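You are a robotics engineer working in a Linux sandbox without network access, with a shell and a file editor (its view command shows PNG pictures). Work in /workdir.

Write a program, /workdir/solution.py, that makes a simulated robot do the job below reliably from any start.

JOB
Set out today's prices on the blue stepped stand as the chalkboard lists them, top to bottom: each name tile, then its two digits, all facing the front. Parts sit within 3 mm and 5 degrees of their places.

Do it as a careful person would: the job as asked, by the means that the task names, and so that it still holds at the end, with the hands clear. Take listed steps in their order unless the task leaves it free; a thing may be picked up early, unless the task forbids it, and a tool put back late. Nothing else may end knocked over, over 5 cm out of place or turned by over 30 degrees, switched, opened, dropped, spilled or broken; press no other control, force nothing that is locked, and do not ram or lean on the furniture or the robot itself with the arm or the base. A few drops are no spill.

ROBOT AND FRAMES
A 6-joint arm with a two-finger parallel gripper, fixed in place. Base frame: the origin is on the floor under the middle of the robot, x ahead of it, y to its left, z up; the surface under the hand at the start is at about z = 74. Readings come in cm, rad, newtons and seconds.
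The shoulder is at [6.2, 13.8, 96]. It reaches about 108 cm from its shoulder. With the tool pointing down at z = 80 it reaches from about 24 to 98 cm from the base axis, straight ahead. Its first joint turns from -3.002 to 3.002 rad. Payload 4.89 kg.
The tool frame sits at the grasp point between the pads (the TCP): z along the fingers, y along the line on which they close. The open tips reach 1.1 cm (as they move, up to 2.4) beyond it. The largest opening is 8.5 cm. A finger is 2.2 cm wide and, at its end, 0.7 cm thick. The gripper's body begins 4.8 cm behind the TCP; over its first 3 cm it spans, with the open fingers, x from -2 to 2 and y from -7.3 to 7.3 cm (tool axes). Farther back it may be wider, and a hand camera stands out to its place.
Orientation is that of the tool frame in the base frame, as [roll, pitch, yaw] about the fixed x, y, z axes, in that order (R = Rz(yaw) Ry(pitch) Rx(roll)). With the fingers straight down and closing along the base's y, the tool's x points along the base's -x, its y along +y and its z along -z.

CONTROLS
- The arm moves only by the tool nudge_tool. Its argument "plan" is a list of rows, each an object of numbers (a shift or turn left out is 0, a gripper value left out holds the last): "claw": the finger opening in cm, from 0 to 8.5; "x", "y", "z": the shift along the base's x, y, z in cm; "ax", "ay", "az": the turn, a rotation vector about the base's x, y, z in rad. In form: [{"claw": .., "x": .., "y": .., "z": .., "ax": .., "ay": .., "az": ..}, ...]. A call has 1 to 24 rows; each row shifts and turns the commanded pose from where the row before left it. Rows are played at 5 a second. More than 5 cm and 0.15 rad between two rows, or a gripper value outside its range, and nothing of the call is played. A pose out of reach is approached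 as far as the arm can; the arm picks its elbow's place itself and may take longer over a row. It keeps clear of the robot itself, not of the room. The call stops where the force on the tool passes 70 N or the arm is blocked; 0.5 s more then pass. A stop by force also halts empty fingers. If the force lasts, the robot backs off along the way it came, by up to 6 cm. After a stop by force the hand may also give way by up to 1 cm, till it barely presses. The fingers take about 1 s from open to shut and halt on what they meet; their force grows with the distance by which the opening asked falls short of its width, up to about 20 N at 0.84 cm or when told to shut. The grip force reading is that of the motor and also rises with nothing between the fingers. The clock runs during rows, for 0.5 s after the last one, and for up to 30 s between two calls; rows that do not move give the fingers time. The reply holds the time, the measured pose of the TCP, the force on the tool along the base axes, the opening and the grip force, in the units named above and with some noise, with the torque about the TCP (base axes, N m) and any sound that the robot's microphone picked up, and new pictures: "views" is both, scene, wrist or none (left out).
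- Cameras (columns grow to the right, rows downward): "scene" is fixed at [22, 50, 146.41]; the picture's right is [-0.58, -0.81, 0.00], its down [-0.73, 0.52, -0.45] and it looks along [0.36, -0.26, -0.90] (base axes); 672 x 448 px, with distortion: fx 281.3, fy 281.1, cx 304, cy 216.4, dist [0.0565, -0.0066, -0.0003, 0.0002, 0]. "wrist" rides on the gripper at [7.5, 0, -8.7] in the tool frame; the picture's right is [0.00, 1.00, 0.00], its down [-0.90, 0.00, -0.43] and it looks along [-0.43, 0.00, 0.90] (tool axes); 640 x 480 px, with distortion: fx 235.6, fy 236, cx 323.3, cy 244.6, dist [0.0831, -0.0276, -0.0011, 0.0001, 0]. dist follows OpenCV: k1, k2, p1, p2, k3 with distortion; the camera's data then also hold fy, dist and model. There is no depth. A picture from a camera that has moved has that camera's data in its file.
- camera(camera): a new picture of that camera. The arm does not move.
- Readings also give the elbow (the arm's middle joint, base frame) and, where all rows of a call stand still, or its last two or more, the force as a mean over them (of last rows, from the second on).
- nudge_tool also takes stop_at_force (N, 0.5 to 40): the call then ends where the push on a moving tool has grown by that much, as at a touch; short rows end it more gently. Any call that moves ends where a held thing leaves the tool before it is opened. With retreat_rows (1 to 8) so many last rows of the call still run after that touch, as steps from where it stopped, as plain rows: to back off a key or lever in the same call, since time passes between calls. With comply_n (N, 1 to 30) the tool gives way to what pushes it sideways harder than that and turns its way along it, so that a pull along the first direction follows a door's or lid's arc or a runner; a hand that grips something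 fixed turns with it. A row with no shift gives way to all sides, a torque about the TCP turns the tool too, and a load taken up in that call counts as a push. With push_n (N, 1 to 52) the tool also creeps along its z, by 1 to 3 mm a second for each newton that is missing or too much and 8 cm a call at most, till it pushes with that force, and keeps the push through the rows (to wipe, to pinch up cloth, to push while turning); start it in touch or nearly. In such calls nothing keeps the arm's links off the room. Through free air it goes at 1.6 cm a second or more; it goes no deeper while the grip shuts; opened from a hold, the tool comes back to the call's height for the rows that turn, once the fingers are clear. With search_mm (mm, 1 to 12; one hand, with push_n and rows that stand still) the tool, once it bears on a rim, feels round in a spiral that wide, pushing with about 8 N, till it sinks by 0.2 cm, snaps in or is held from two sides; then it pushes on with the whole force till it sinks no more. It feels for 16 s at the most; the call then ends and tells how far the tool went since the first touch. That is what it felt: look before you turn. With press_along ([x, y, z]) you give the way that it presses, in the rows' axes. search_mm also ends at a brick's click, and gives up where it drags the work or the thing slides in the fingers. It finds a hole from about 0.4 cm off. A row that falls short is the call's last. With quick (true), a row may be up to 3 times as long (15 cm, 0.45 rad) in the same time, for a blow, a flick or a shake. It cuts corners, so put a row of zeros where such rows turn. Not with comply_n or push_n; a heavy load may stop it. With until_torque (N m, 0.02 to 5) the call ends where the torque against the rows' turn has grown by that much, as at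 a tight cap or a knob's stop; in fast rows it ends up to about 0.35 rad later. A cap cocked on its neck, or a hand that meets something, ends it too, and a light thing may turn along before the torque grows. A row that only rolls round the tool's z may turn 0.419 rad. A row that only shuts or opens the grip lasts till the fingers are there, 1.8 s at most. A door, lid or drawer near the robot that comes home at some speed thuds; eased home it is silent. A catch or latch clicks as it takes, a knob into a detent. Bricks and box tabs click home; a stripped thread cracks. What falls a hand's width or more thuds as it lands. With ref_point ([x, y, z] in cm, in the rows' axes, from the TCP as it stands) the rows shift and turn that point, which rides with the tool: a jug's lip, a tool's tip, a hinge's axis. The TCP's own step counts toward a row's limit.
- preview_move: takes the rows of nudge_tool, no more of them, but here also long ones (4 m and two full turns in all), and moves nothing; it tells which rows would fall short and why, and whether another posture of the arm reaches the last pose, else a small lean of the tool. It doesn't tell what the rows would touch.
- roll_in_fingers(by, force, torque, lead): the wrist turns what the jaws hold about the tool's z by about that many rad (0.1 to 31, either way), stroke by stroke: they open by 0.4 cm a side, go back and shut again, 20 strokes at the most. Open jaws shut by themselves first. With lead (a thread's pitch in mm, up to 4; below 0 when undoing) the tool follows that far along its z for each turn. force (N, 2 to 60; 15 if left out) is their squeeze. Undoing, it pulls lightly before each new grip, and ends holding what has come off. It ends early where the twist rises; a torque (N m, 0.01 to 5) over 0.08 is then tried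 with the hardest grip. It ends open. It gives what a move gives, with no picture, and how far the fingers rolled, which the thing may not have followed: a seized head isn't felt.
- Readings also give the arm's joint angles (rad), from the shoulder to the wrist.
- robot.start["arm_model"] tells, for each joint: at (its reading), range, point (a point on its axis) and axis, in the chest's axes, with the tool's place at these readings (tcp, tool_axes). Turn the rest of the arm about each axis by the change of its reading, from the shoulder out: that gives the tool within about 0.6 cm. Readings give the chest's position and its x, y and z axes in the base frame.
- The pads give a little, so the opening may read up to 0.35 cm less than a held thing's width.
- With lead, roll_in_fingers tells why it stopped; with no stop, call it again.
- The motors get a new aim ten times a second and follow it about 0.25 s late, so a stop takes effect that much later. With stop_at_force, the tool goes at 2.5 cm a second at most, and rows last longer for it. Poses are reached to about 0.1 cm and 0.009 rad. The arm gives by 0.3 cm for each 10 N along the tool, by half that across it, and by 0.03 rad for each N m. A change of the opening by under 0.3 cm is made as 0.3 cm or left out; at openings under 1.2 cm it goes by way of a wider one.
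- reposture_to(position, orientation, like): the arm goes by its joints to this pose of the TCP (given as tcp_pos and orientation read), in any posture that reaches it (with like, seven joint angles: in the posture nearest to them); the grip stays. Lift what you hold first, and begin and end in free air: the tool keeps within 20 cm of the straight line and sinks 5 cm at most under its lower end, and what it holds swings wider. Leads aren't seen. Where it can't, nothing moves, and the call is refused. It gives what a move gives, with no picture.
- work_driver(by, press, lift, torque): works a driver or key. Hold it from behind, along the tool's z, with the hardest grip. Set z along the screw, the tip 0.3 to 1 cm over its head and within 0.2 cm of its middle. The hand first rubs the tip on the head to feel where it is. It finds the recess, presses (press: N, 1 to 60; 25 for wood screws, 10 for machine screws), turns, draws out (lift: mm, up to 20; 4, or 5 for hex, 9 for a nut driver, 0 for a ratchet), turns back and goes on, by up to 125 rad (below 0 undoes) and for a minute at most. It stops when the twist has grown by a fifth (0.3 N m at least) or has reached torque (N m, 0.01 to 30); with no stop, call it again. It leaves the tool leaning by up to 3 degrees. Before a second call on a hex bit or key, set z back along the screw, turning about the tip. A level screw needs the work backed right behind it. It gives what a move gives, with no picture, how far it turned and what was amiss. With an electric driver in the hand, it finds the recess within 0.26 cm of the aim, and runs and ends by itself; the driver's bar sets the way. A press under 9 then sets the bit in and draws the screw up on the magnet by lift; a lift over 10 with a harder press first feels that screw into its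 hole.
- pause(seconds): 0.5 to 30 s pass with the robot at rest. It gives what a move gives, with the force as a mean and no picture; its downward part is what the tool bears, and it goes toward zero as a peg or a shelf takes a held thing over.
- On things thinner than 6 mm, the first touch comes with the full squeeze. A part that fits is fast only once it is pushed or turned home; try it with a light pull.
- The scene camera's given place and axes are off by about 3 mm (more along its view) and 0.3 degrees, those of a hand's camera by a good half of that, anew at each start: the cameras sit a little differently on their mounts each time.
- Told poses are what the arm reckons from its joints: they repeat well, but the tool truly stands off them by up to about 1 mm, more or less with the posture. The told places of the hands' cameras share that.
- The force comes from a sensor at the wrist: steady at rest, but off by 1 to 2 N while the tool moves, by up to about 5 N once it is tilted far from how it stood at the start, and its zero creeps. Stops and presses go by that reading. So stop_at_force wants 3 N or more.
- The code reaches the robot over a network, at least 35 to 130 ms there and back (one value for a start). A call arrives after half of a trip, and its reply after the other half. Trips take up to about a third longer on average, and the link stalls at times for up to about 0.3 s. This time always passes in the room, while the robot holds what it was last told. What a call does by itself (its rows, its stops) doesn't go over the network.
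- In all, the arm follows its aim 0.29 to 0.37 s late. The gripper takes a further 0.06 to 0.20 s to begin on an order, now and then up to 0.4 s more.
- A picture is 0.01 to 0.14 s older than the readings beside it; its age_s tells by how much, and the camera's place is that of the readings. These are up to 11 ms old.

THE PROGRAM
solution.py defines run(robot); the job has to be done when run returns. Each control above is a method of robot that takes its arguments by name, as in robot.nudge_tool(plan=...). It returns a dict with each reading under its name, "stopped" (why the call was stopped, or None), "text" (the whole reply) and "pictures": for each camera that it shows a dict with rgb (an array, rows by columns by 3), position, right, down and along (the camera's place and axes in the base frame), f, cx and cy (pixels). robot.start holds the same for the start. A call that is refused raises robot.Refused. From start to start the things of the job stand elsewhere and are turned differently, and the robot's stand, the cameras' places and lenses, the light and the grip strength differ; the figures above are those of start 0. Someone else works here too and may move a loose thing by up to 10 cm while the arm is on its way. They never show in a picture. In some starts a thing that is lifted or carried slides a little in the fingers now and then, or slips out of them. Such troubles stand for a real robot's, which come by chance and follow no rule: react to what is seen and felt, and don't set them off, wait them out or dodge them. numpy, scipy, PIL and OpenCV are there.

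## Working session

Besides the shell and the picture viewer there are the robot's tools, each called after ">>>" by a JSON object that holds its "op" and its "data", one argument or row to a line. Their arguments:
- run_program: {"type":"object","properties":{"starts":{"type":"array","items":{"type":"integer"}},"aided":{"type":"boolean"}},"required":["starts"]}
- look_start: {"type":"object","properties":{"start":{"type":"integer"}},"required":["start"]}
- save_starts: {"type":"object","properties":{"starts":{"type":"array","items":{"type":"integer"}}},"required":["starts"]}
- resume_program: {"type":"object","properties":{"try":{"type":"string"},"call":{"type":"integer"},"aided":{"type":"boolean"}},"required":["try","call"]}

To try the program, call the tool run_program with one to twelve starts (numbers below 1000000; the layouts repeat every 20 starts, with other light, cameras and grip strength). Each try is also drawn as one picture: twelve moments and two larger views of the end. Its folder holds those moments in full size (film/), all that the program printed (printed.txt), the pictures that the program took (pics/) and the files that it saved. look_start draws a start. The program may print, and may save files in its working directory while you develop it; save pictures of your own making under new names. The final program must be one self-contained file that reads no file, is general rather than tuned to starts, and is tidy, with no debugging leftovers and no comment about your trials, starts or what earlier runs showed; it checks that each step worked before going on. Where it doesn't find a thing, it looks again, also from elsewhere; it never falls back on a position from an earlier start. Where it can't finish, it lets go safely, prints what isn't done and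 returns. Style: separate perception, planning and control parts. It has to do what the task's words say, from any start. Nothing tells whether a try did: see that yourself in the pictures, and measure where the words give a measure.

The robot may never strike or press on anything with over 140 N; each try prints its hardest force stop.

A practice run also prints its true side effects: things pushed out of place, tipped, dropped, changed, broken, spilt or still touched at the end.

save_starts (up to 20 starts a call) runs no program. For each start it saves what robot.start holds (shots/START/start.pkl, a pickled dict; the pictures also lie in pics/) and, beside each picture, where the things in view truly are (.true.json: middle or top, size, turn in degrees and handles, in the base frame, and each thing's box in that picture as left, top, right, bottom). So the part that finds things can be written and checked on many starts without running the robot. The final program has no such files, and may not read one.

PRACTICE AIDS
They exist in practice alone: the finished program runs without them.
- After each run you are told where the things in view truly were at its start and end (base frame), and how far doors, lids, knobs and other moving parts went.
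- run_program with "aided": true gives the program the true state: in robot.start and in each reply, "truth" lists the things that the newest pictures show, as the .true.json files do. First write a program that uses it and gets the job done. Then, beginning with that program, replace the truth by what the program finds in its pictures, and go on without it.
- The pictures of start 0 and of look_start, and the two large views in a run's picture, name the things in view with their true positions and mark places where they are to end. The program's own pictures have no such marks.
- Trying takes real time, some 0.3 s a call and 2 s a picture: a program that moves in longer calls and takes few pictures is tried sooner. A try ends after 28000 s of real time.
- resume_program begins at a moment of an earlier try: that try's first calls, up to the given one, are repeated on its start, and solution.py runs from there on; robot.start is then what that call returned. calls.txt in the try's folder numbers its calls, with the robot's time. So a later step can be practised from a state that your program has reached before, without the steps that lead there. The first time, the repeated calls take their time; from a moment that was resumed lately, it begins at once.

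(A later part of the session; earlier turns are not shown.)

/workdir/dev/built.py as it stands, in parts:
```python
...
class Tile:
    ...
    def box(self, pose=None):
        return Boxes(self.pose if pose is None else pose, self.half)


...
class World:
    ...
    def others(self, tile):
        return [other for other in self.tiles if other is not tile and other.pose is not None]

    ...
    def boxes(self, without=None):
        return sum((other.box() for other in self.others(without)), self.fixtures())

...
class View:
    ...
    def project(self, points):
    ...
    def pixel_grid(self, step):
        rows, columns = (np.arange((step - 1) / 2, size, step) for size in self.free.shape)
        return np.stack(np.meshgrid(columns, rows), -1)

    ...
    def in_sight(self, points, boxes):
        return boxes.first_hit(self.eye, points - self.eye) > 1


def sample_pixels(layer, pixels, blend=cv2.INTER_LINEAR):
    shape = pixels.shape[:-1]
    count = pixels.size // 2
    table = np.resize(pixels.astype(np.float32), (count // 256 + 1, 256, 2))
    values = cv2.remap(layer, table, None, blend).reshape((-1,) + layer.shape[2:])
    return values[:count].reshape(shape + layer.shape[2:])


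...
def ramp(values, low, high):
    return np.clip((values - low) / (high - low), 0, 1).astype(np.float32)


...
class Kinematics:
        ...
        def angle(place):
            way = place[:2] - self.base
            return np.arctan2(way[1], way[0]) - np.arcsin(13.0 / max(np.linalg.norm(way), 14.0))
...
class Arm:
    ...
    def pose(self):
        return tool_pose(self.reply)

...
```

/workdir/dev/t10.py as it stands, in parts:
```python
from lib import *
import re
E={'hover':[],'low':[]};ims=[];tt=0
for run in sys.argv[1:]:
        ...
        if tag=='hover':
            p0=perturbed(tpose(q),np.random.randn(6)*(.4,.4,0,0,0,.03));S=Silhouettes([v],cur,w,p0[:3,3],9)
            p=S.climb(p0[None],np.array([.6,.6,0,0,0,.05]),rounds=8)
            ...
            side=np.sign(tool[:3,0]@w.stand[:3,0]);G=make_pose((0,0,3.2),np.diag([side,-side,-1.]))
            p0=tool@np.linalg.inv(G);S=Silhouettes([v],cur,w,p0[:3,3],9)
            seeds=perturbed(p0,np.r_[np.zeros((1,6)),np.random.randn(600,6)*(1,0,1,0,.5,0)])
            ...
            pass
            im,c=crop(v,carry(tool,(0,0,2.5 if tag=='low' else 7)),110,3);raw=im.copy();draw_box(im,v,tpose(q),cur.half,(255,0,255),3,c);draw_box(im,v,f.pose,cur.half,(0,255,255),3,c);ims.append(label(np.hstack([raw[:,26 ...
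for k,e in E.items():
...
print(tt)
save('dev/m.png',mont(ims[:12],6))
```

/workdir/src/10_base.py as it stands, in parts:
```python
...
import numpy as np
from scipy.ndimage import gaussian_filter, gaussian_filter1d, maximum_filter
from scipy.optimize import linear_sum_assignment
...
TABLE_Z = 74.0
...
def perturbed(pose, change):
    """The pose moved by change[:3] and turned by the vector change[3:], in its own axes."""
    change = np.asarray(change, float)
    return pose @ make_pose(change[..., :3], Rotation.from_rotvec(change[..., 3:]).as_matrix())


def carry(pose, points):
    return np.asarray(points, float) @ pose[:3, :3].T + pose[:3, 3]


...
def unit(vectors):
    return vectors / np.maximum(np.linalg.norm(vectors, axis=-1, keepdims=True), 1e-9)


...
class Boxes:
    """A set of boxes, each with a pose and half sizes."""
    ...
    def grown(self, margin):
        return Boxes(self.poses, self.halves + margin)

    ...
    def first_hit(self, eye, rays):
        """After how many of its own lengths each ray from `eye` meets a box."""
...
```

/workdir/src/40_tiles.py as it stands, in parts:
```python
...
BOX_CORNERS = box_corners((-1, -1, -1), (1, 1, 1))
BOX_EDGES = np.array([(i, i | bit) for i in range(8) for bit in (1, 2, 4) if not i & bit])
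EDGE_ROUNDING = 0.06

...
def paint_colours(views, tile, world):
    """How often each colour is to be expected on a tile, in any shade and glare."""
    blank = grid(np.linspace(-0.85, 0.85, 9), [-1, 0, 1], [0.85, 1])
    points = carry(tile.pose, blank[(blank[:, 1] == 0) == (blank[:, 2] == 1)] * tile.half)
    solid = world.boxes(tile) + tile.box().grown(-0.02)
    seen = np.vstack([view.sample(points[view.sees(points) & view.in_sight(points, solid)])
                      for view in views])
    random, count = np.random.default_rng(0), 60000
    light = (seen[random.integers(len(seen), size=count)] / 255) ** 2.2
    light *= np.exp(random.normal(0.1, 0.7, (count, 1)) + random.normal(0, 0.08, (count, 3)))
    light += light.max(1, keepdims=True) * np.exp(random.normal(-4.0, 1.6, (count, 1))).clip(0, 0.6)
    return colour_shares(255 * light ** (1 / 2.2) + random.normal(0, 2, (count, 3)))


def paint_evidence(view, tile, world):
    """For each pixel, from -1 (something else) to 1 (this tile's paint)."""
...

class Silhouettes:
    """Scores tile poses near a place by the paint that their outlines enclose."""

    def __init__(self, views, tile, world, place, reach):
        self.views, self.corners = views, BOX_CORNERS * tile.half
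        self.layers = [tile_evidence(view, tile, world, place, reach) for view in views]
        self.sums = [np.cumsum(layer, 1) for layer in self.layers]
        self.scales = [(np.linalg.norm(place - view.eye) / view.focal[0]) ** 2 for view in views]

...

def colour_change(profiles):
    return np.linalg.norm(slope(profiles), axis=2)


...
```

View /workdir/dev/m.png

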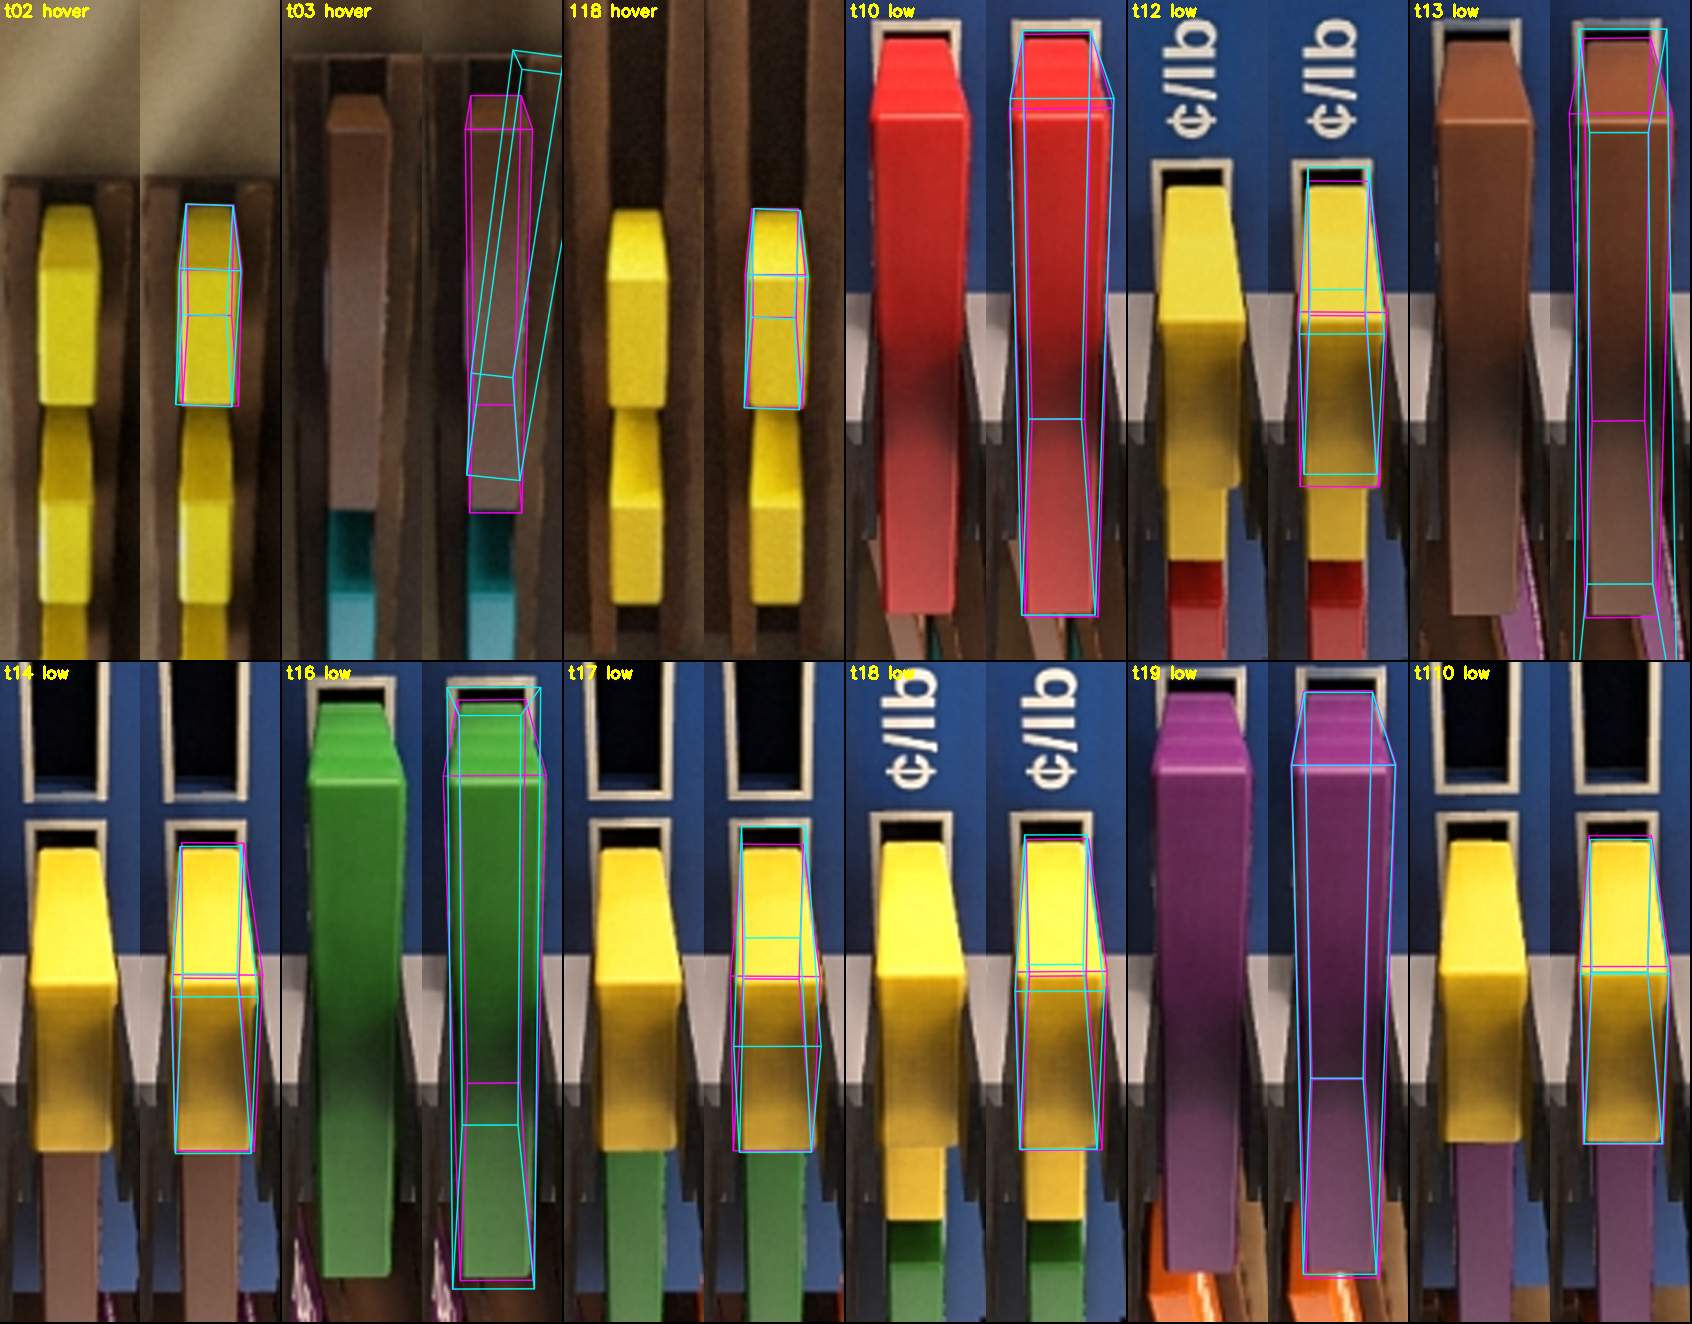

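```bash
cd /workdir && python3 - <<'E'
s=open('src/40_tiles.py').read()
a=s.index('class Silhouettes');b=s.index('def colour_change')
s=s[:a]+'''def paint_patches(view, tile, world):
    """paint_evidence without thin lines, and with the ink filled in."""
    layer = paint_evidence(view, tile, world)
    solid = cv2.morphologyEx(layer, cv2.MORPH_OPEN, np.ones((3, 3)))
    return np.where(binary_fill_holes(solid > 0), np.maximum(solid, 0.3), solid)


def edge_support(view):
    """For each of EDGE_WAYS directions, a picture of how near an edge running that way is."""
    smooth = cv2.GaussianBlur(view.image, (0, 0), 0.8)
    slopes = np.stack([cv2.Sobel(smooth, cv2.CV_16S, *order) for order in ((1, 0), (0, 1))])
    on_edge = cv2.Canny(*slopes, 18, 30, L2gradient=True) > 0
    doubled = ((slopes[0] + 1j * slopes[1])[on_edge] ** 2).sum(1)
    layers = []
    for way in np.arange(EDGE_WAYS) * np.pi / EDGE_WAYS:
        clear = np.ones(on_edge.shape, np.uint8)
        clear[on_edge] = np.abs(np.angle(-doubled * np.exp(-2j * way))) > 0.75
        distance = cv2.distanceTransform(clear, cv2.DIST_L2, 3)
        layers.append(1 / (1 + (distance / 1.6) ** 2))
    return np.array(layers)


class TileSearch:
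    """Scores tile poses near a place by the paint inside their outlines and by their edges."""

    def __init__(self, views, tile, world, place, reach):
        self.views, self.half = views, tile.half
        self.paints, self.edges = [], []
        solid = world.boxes(tile)
        alike = sum((other.box().grown(0.1) for other in world.others(tile)
                     if other.kind == tile.kind == "digit"), Boxes())
        for view in views:
            distance = np.linalg.norm(place - view.eye)
            pixels = view.pixel_grid(2)
            rays = unit(view.rays(pixels))
            near = np.linalg.norm(np.cross(rays, place - view.eye), axis=1) < reach
            depth, twin = np.zeros((2, len(rays)))
            depth[near] = solid.first_hit(view.eye, rays[near]).clip(0, 1e3)
            twin[near] = alike.first_hit(view.eye, rays[near])
            on_table = view.eye[2] + rays[:, 2] * depth < TABLE_Z + 0.05
            unclaimed, unhidden = (
                view.free * cv2.resize(values.reshape(pixels.shape[:2]).astype(np.float32),
                                       view.free.shape[::-1])
                for values in (twin > depth, on_table + ~on_table * ramp(depth - distance, -3, 1)))
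            paint = paint_patches(view, tile, world)
            paint *= np.where(paint > 0, unclaimed, unhidden) * (distance / view.focal[0]) ** 2
            self.paints.append(paint)
            support = edge_support(view) - 0.4
            self.edges.append(np.vstack(support * np.where(support > 0, view.free, unhidden)))
        self.sums = [np.cumsum(paint, 1) for paint in self.paints]

    @staticmethod
    def enclosed(ends, running):
        """The sum of a layer inside each outline, from its running sums along the rows."""
        top, bottom = ends[..., 1].min((1, 2)), ends[..., 1].max((1, 2))
        rows = top[:, None] + (bottom - top)[:, None] * np.linspace(0.02, 0.98, 25, dtype="f")
        first, way = ends[:, :, :1], ends[:, :, 1:] - ends[:, :, :1]
        share = (rows[:, None] - first[..., 1]) / (way[..., 1] + 1e-4)
        columns = np.where(np.abs(share - 0.5) <= 0.5, first[..., 0] + share * way[..., 0], np.nan)
        sides = np.nan_to_num([np.fmin.reduce(columns, 1), np.fmax.reduce(columns, 1)]) - 0.5
        values = sample_pixels(running, np.stack([sides.clip(0, running.shape[1] - 1),
                                                  np.stack([rows, rows])], -1))
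        return (values[1] - values[0]).mean(1) * (bottom - top)

    def edge_ends(self, view, poses):
        corners = (BOX_CORNERS * (self.half - 0.02)) @ poses[:, :3, :3].transpose(0, 2, 1)
        return view.project(corners + poses[:, None, :3, 3]).astype(np.float32)[:, BOX_EDGES]

    def score(self, poses):
        lowest = poses[:, 2, 3] - np.abs(poses[:, 2, :3]) @ self.half
        total = -20 * (TABLE_Z - 0.15 - lowest).clip(0)
        lengths = np.abs(EDGE_ALONG) @ self.half * 2
        for view, running, edges in zip(self.views, self.sums, self.edges):
            ends = self.edge_ends(view, poses)
            way = ends[:, :, 1] - ends[:, :, 0]
            points = ends[:, :, :1] + way[:, :, None] * np.linspace(0.15, 0.85, 6)[:, None]
            height = len(view.free)
            inside = (points[..., 1] > 0) & (points[..., 1] < height - 1)
            layer = np.round(np.arctan2(way[..., 1], way[..., 0]) / np.pi * EDGE_WAYS) % EDGE_WAYS
            points[..., 1] += height * layer[..., None]
            support = (sample_pixels(edges, points) * inside).mean(2)
            eyes = np.einsum("nij,ni->nj", poses[:, :3, :3], view.eye - poses[:, :3, 3])
            facing = (eyes[:, None] * EDGE_SIDES - self.half > 0).sum(2)
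            shown = np.choose(facing, (0, 1, 0.6)) * ramp(np.linalg.norm(way, axis=2), 3, 10)
            total += self.enclosed(ends, running) + 1.2 * (shown * support) @ np.sqrt(lengths)
        return total

    def fill(self, pose):
        """The mean paint evidence inside a pose's outline, from -1 to 1."""
        sums = np.zeros(2)
        for view, paint in zip(self.views, self.paints):
            ends = self.edge_ends(view, pose[None])
            sums += [self.enclosed(ends, np.cumsum(layer, 1))[0] for layer in (paint, np.abs(paint))]
        return sums[0] / max(sums[1], 1.0)

    def climb(self, seeds, spread, rounds=14, prefer=lambda poses: 0):
        """The best pose reached by ever smaller random steps from the best seeds."""
        random = np.random.default_rng(0)
        poses, scores = seeds, self.score(seeds) + prefer(seeds)
        for size in np.geomspace(1, 0.06, rounds):
            best = np.argsort(-scores)[:int(24 * size ** 0.6)]
            steps = random.normal(size=(len(best), 480 // len(best), 6)) * spread * size
            steps *= random.random(steps.shape) < 0.7
            steps[:, 0] = 0
            tries = perturbed(np.repeat(poses[best], steps.shape[1], 0), steps.reshape(-1, 6))
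            scores = (self.score(tries) + prefer(tries)).reshape(len(best), -1)
            poses = tries.reshape(len(best), -1, 4, 4)[np.arange(len(best)), scores.argmax(1)]
            scores = scores.max(1)
        return poses[scores.argmax()]


def tile_marks(view, pose, half, solid):
    """Marks on those edges of a tile that this view shows."""
    eye = carry(np.linalg.inv(pose), view.eye)
    marks = []
    for along, sides in zip(EDGE_ALONG, EDGE_SIDES):
        facing = ((eye * sides - half) / np.linalg.norm(eye))[sides != 0]
        middle = sides * (half - EDGE_ROUNDING)
        if facing.min() > 0.12:
            outward = unit(sides)
        elif facing.min() <= 0 < facing.max():
            outward = unit(np.cross(along, eye - middle))
            outward *= np.sign(outward @ sides)
        else:
            continue
        length = half @ along - 0.2
        marks += [(middle + EDGE_ROUNDING * outward + t * along, along, outward)
                  for t in np.linspace(-length, length, max(7, int(4 * length)))]
    marks = np.array(marks).reshape(-1, 3, 3)
    return marks[view.in_sight(carry(pose, marks[:, 0]), solid)]


'''+s[b:]
s=s.replace("EDGE_ROUNDING = 0.06","EDGE_ALONG = np.diff(BOX_CORNERS[BOX_EDGES], axis=1)[:, 0] / 2\nEDGE_SIDES = BOX_CORNERS[BOX_EDGES].mean(1)\nEDGE_ROUNDING, EDGE_WAYS = 0.08, 8")
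open('src/40_tiles.py','w').write(s)
s=open('src/10_base.py').read()
s=s.replace("import gaussian_filter,","import binary_fill_holes, gaussian_filter,")
open('src/10_base.py','w').write(s)
E
sed -i 's/Silhouettes/TileSearch/g' dev/t10.py;  python3 dev/t10.py 006_start0 006_start11 008_start1 008_start3
```

```text
hover 0 40 
  med [ 0.02 -0.19  0.    0.    0.    0.41  0.2  -0.22  0.    0.    0.87  1.    0.  ] 
  sd  [0.68 0.53 0.   0.   0.   1.14 0.65 0.51 0.   0.   0.05 0.04 0.  ]
hover 1 20 
  med [ 0.04 -0.16  0.    0.    0.   -0.25  0.16 -0.34  0.    0.    0.75  0.98  1.  ] 
  sd  [0.73 0.55 0.   0.   0.   0.6  0.66 0.46 0.   0.   0.08 0.04 0.  ]
low 0 18 
  med [ 0.08  0.18  0.15  0.04  1.11 -0.03  0.61  0.17  0.43  1.49  0.81  0.99  0.  ] 
  sd  [2.34 0.29 5.32 0.16 4.56 0.34 2.13 0.28 5.45 4.55 0.13 0.07 0.  ]
low 1 9 
  med [-0.1  -0.01 -0.64 -0.08 -0.72 -0.35  0.11 -0.12 -0.51 -0.82  0.88  0.94  1.  ] 
  sd  [0.79 0.31 0.98 0.19 0.75 0.22 0.76 0.27 0.96 0.72 0.07 0.1  0.  ]
16.14259123802185
```

View /workdir/dev/m.png

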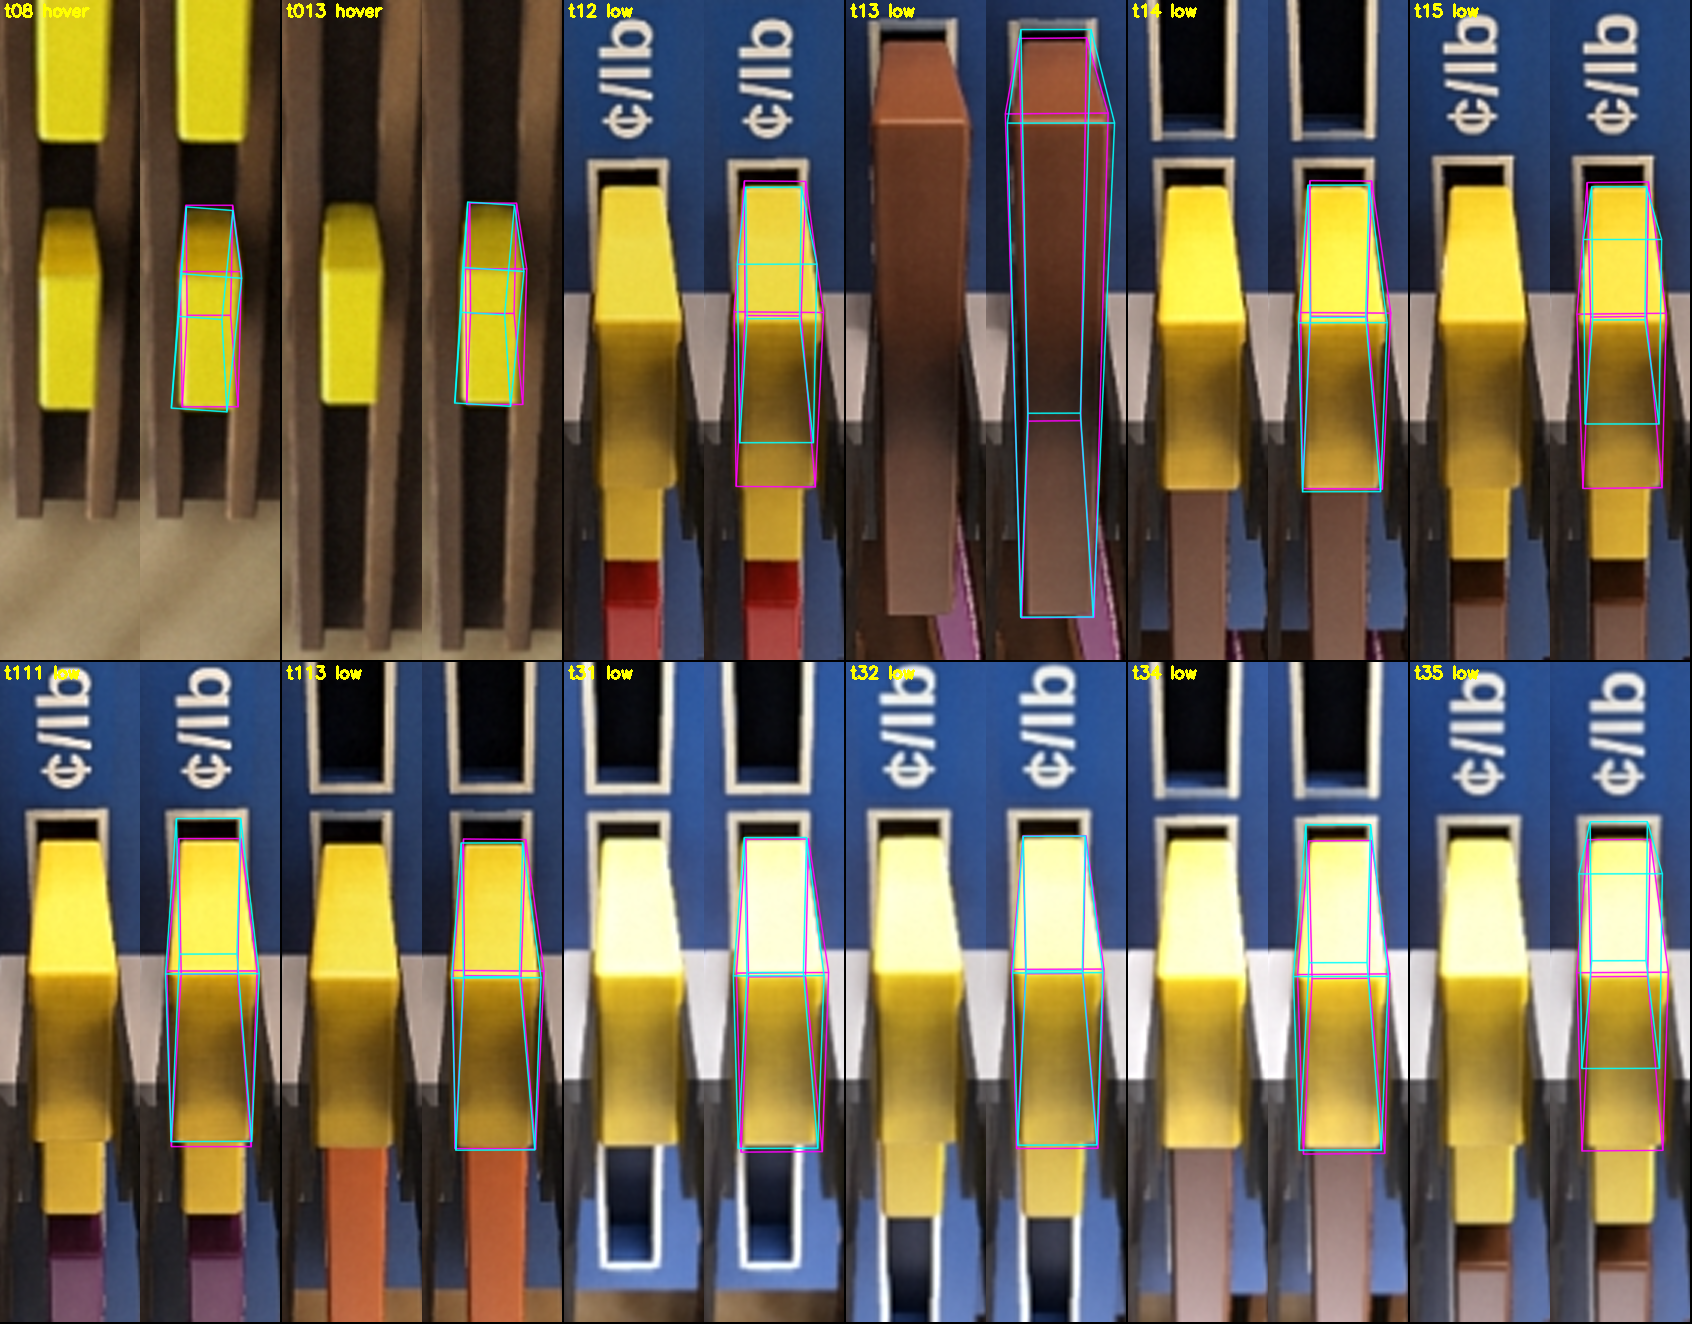

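```bash
cd /workdir && python3 - <<'E'
s=open('src/40_tiles.py').read()
s=s.replace('''    layer = paint_evidence(view, tile, world)
    solid = cv2.morphologyEx(layer, cv2.MORPH_OPEN, np.ones((3, 3)))
''','''    solid = cv2.morphologyEx(paint_evidence(view, tile, world), cv2.MORPH_OPEN, DISC)
''')
s=s.replace("EDGE_ROUNDING, EDGE_WAYS = 0.08, 8","EDGE_ROUNDING, EDGE_WAYS = 0.08, 8\nDISC = cv2.getStructuringElement(cv2.MORPH_ELLIPSE, (5, 5))")
s=s.replace("def edge_support(view):","def edge_support(view, where):")
s=s.replace("on_edge = cv2.Canny(*slopes, 18, 30, L2gradient=True) > 0","on_edge = where & (cv2.Canny(*slopes, 18, 30, L2gradient=True) > 0)")
s=s.replace('''            paint *= np.where(paint > 0, unclaimed, unhidden) * (distance / view.focal[0]) ** 2
            self.paints.append(paint)
            support = edge_support(view) - 0.4
''','''            support = edge_support(view, cv2.dilate(paint, DISC) > -0.5) - 0.4
            paint *= np.where(paint > 0, unclaimed, unhidden) * (distance / view.focal[0]) ** 2
            self.paints.append(cv2.GaussianBlur(paint, (0, 0), 1.0))
''')
s=s.replace("        lengths = np.abs(EDGE_ALONG) @ self.half * 2\n","")
s=s.replace("1.2 * (shown * support) @ np.sqrt(lengths)","2.0 * (shown * support).sum(1)").replace("(0, 1, 0.6)","(0, 1, 0.8)")
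open('src/40_tiles.py','w').write(s)
s=open('dev/t10.py').read()
s=s.replace("p0=tool@np.linalg.inv(G);","v.free[:395]=1;p0=tool@np.linalg.inv(G);")
open('dev/t10.py','w').write(s)
E
python3 dev/t10.py 006_start0 006_start11 008_start1 008_start3
```

```text
hover 0 40 
  med [ 0.02 -0.19  0.    0.    0.    0.4   0.12 -0.2   0.    0.    0.87  1.    0.  ] 
  sd  [0.68 0.45 0.   0.   0.   0.83 0.69 0.47 0.   0.   0.05 0.05 0.  ]
hover 1 20 
  med [-0.11 -0.16  0.    0.    0.   -0.25 -0.27 -0.27  0.    0.    0.72  0.99  1.  ] 
  sd  [2.32 0.57 0.   0.   0.   0.53 2.32 0.46 0.   0.   0.11 0.04 0.  ]
low 0 18 
  med [-1.07  0.03 -1.53  0.03 -1.07 -0.06 -1.02  0.18 -1.37 -0.9   0.8   1.    0.  ] 
  sd  [0.56 0.29 0.51 0.16 0.71 0.35 0.72 0.28 0.58 0.78 0.06 0.01 0.  ]
low 1 9 
  med [-0.58 -0.16 -0.67 -0.04 -0.71 -0.4  -0.51 -0.13 -0.8  -0.84  0.81  0.95  1.  ] 
  sd  [0.53 0.31 5.04 0.19 1.35 0.22 0.63 0.27 5.18 1.25 0.08 0.09 0.  ]
16.45604419708252
```

View /workdir/dev/m.png

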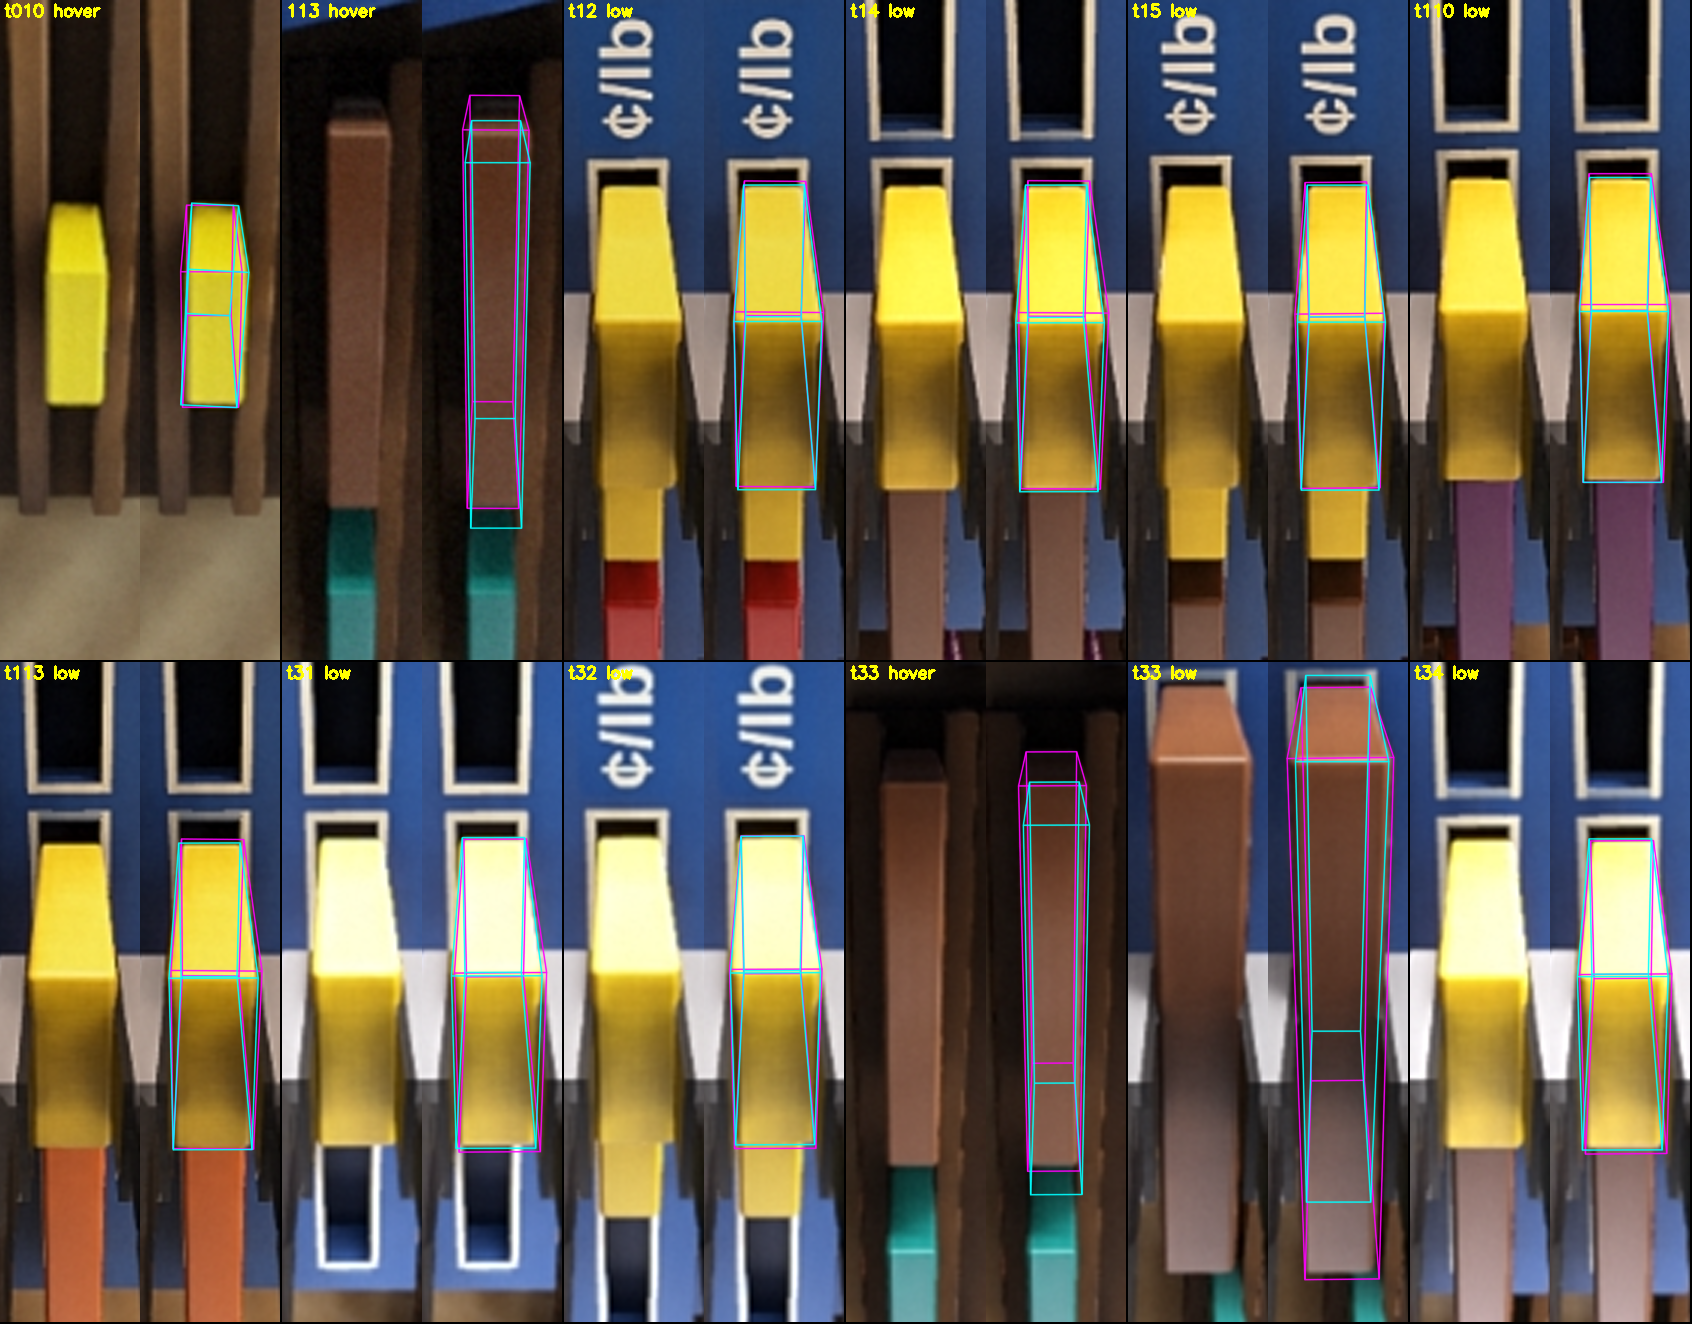

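```bash
cd /workdir && python3 - <<'E'
s=open('src/40_tiles.py').read()
s=s.replace("    light += light.max(1, keepdims=True) * np.exp(random.normal(-4.0, 1.6, (count, 1))).clip(0, 0.6)\n","    light += np.exp(random.normal(-4.5, 1.7, (count, 1))).clip(0, 0.4) * np.exp(random.normal(0, 0.06, (count, 3)))\n")
s=s.replace("def __init__(self, views, tile, world, place, reach):","def __init__(self, views, tile, world, place, reach):")
open('src/40_tiles.py','w').write(s)
s=open('dev/t10.py').read()
s=s.replace("import re","import re\nbuilt.EDGE_ROUNDING=float(os.environ.get('R',.08))")
open('dev/t10.py','w').write(s)
E
for r in .08 .16; do R=$r python3 dev/t10.py 006_start0 006_start11 008_start1 008_start3 ; done
```

```text
hover 0 40 
  med [ 0.02 -0.19  0.    0.    0.    0.37  0.09 -0.24  0.    0.    0.87  1.    0.  ] 
  sd  [0.68 0.46 0.   0.   0.   0.79 0.7  0.47 0.   0.   0.05 0.05 0.  ]
hover 1 20 
  med [-0.1  -0.14  0.    0.    0.   -0.32 -0.29 -0.3   0.    0.    0.74  0.98  1.  ] 
  sd  [2.32 0.57 0.   0.   0.   0.54 2.3  0.46 0.   0.   0.1  0.03 0.  ]
low 0 18 
  med [-1.06  0.03 -1.54  0.03 -1.06 -0.06 -1.02  0.18 -1.39 -0.93  0.8   1.    0.  ] 
  sd  [0.56 0.29 0.52 0.16 0.71 0.34 0.72 0.28 0.64 0.79 0.06 0.03 0.  ]
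low 1 9 
  med [-0.62  0.07 -0.66 -0.01 -0.67 -0.39 -0.6  -0.13 -0.94 -0.41  0.82  0.97  1.  ] 
  sd  [4.45 0.34 5.11 0.18 4.95 0.21 4.47 0.26 5.15 4.93 0.04 0.04 0.  ]
17.151896953582764
hover 0 40 
  med [ 0.01 -0.2   0.    0.    0.    0.38  0.11 -0.19  0.    0.    0.87  1.    0.  ] 
  sd  [0.64 0.48 0.   0.   0.   0.66 0.69 0.49 0.   0.   0.06 0.05 0.  ]
hover 1 20 
  med [-0.14 -0.25  0.    0.    0.   -0.27 -0.27 -0.31  0.    0.    0.8   0.98  1.  ] 
  sd  [1.83 0.57 0.   0.   0.   0.48 1.86 0.48 0.   0.   0.1  0.03 0.  ]
low 0 18 
  med [-0.34  0.02 -0.42  0.02 -0.99 -0.05 -0.98  0.18 -1.42 -0.93  0.8   0.99  0.  ] 
  sd  [0.55 0.3  0.52 0.16 0.71 0.35 0.72 0.28 0.61 0.79 0.07 0.03 0.  ]
low 1 9 
  med [-0.36  0.05 -0.1  -0.08 -0.74 -0.37 -0.53 -0.1  -0.77 -0.82  0.82  0.95  1.  ] 
  sd  [5.51 0.32 0.85 0.2  5.2  0.22 5.75 0.26 1.12 5.11 0.09 0.07 0.  ]
17.049479484558105
```

```bash
cd /workdir && sed -i 's/EDGE_ROUNDING, EDGE_WAYS = 0.08, 8/EDGE_ROUNDING, EDGE_WAYS = 0.16, 8/; s/length = half @ along - 0.2/length = half @ along - 0.3/; s/(self.half - 0.02)/(self.half - 0.04)/' src/40_tiles.py && sed -i "s/'R',.08/'R',.16/; s/ims.append(label(np.hstack(\[raw\[:,260:-260\],im\[:,260:-260\]\])/pe=crop(v,carry(tool,(0,0,2.5 if tag=='low' else 7)),110,3,127+127*paint_patches(v,cur,w))[0];ims.append(label(np.hstack([raw[:,260:-260],im[:,260:-260],pe[:,260:-260]])/; s/mont(ims\[:12\],6)/mont(ims[:8],4)/" dev/t10.py && python3 dev/t10.py 006_start0 006_start11 008_start1 008_start3 | grep -A1 -E '^(low|hover)' | grep med
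```

```text
  med [-0.03 -0.13  0.    0.    0.    0.33 -0.03 -0.16  0.    0.    0.87  1.    0.  ] 
  med [-0.13 -0.21  0.    0.    0.   -0.31 -0.11 -0.39  0.    0.    0.81  0.99  1.  ] 
  med [-0.23  0.15 -0.02  0.04 -0.88 -0.05 -0.14  0.18 -0.19 -0.78  0.75  1.    0.  ] 
  med [-0.32  0.03 -0.08 -0.08 -0.63 -0.36  0.07 -0.1   0.19 -0.02  0.82  0.97  1.  ] 
```

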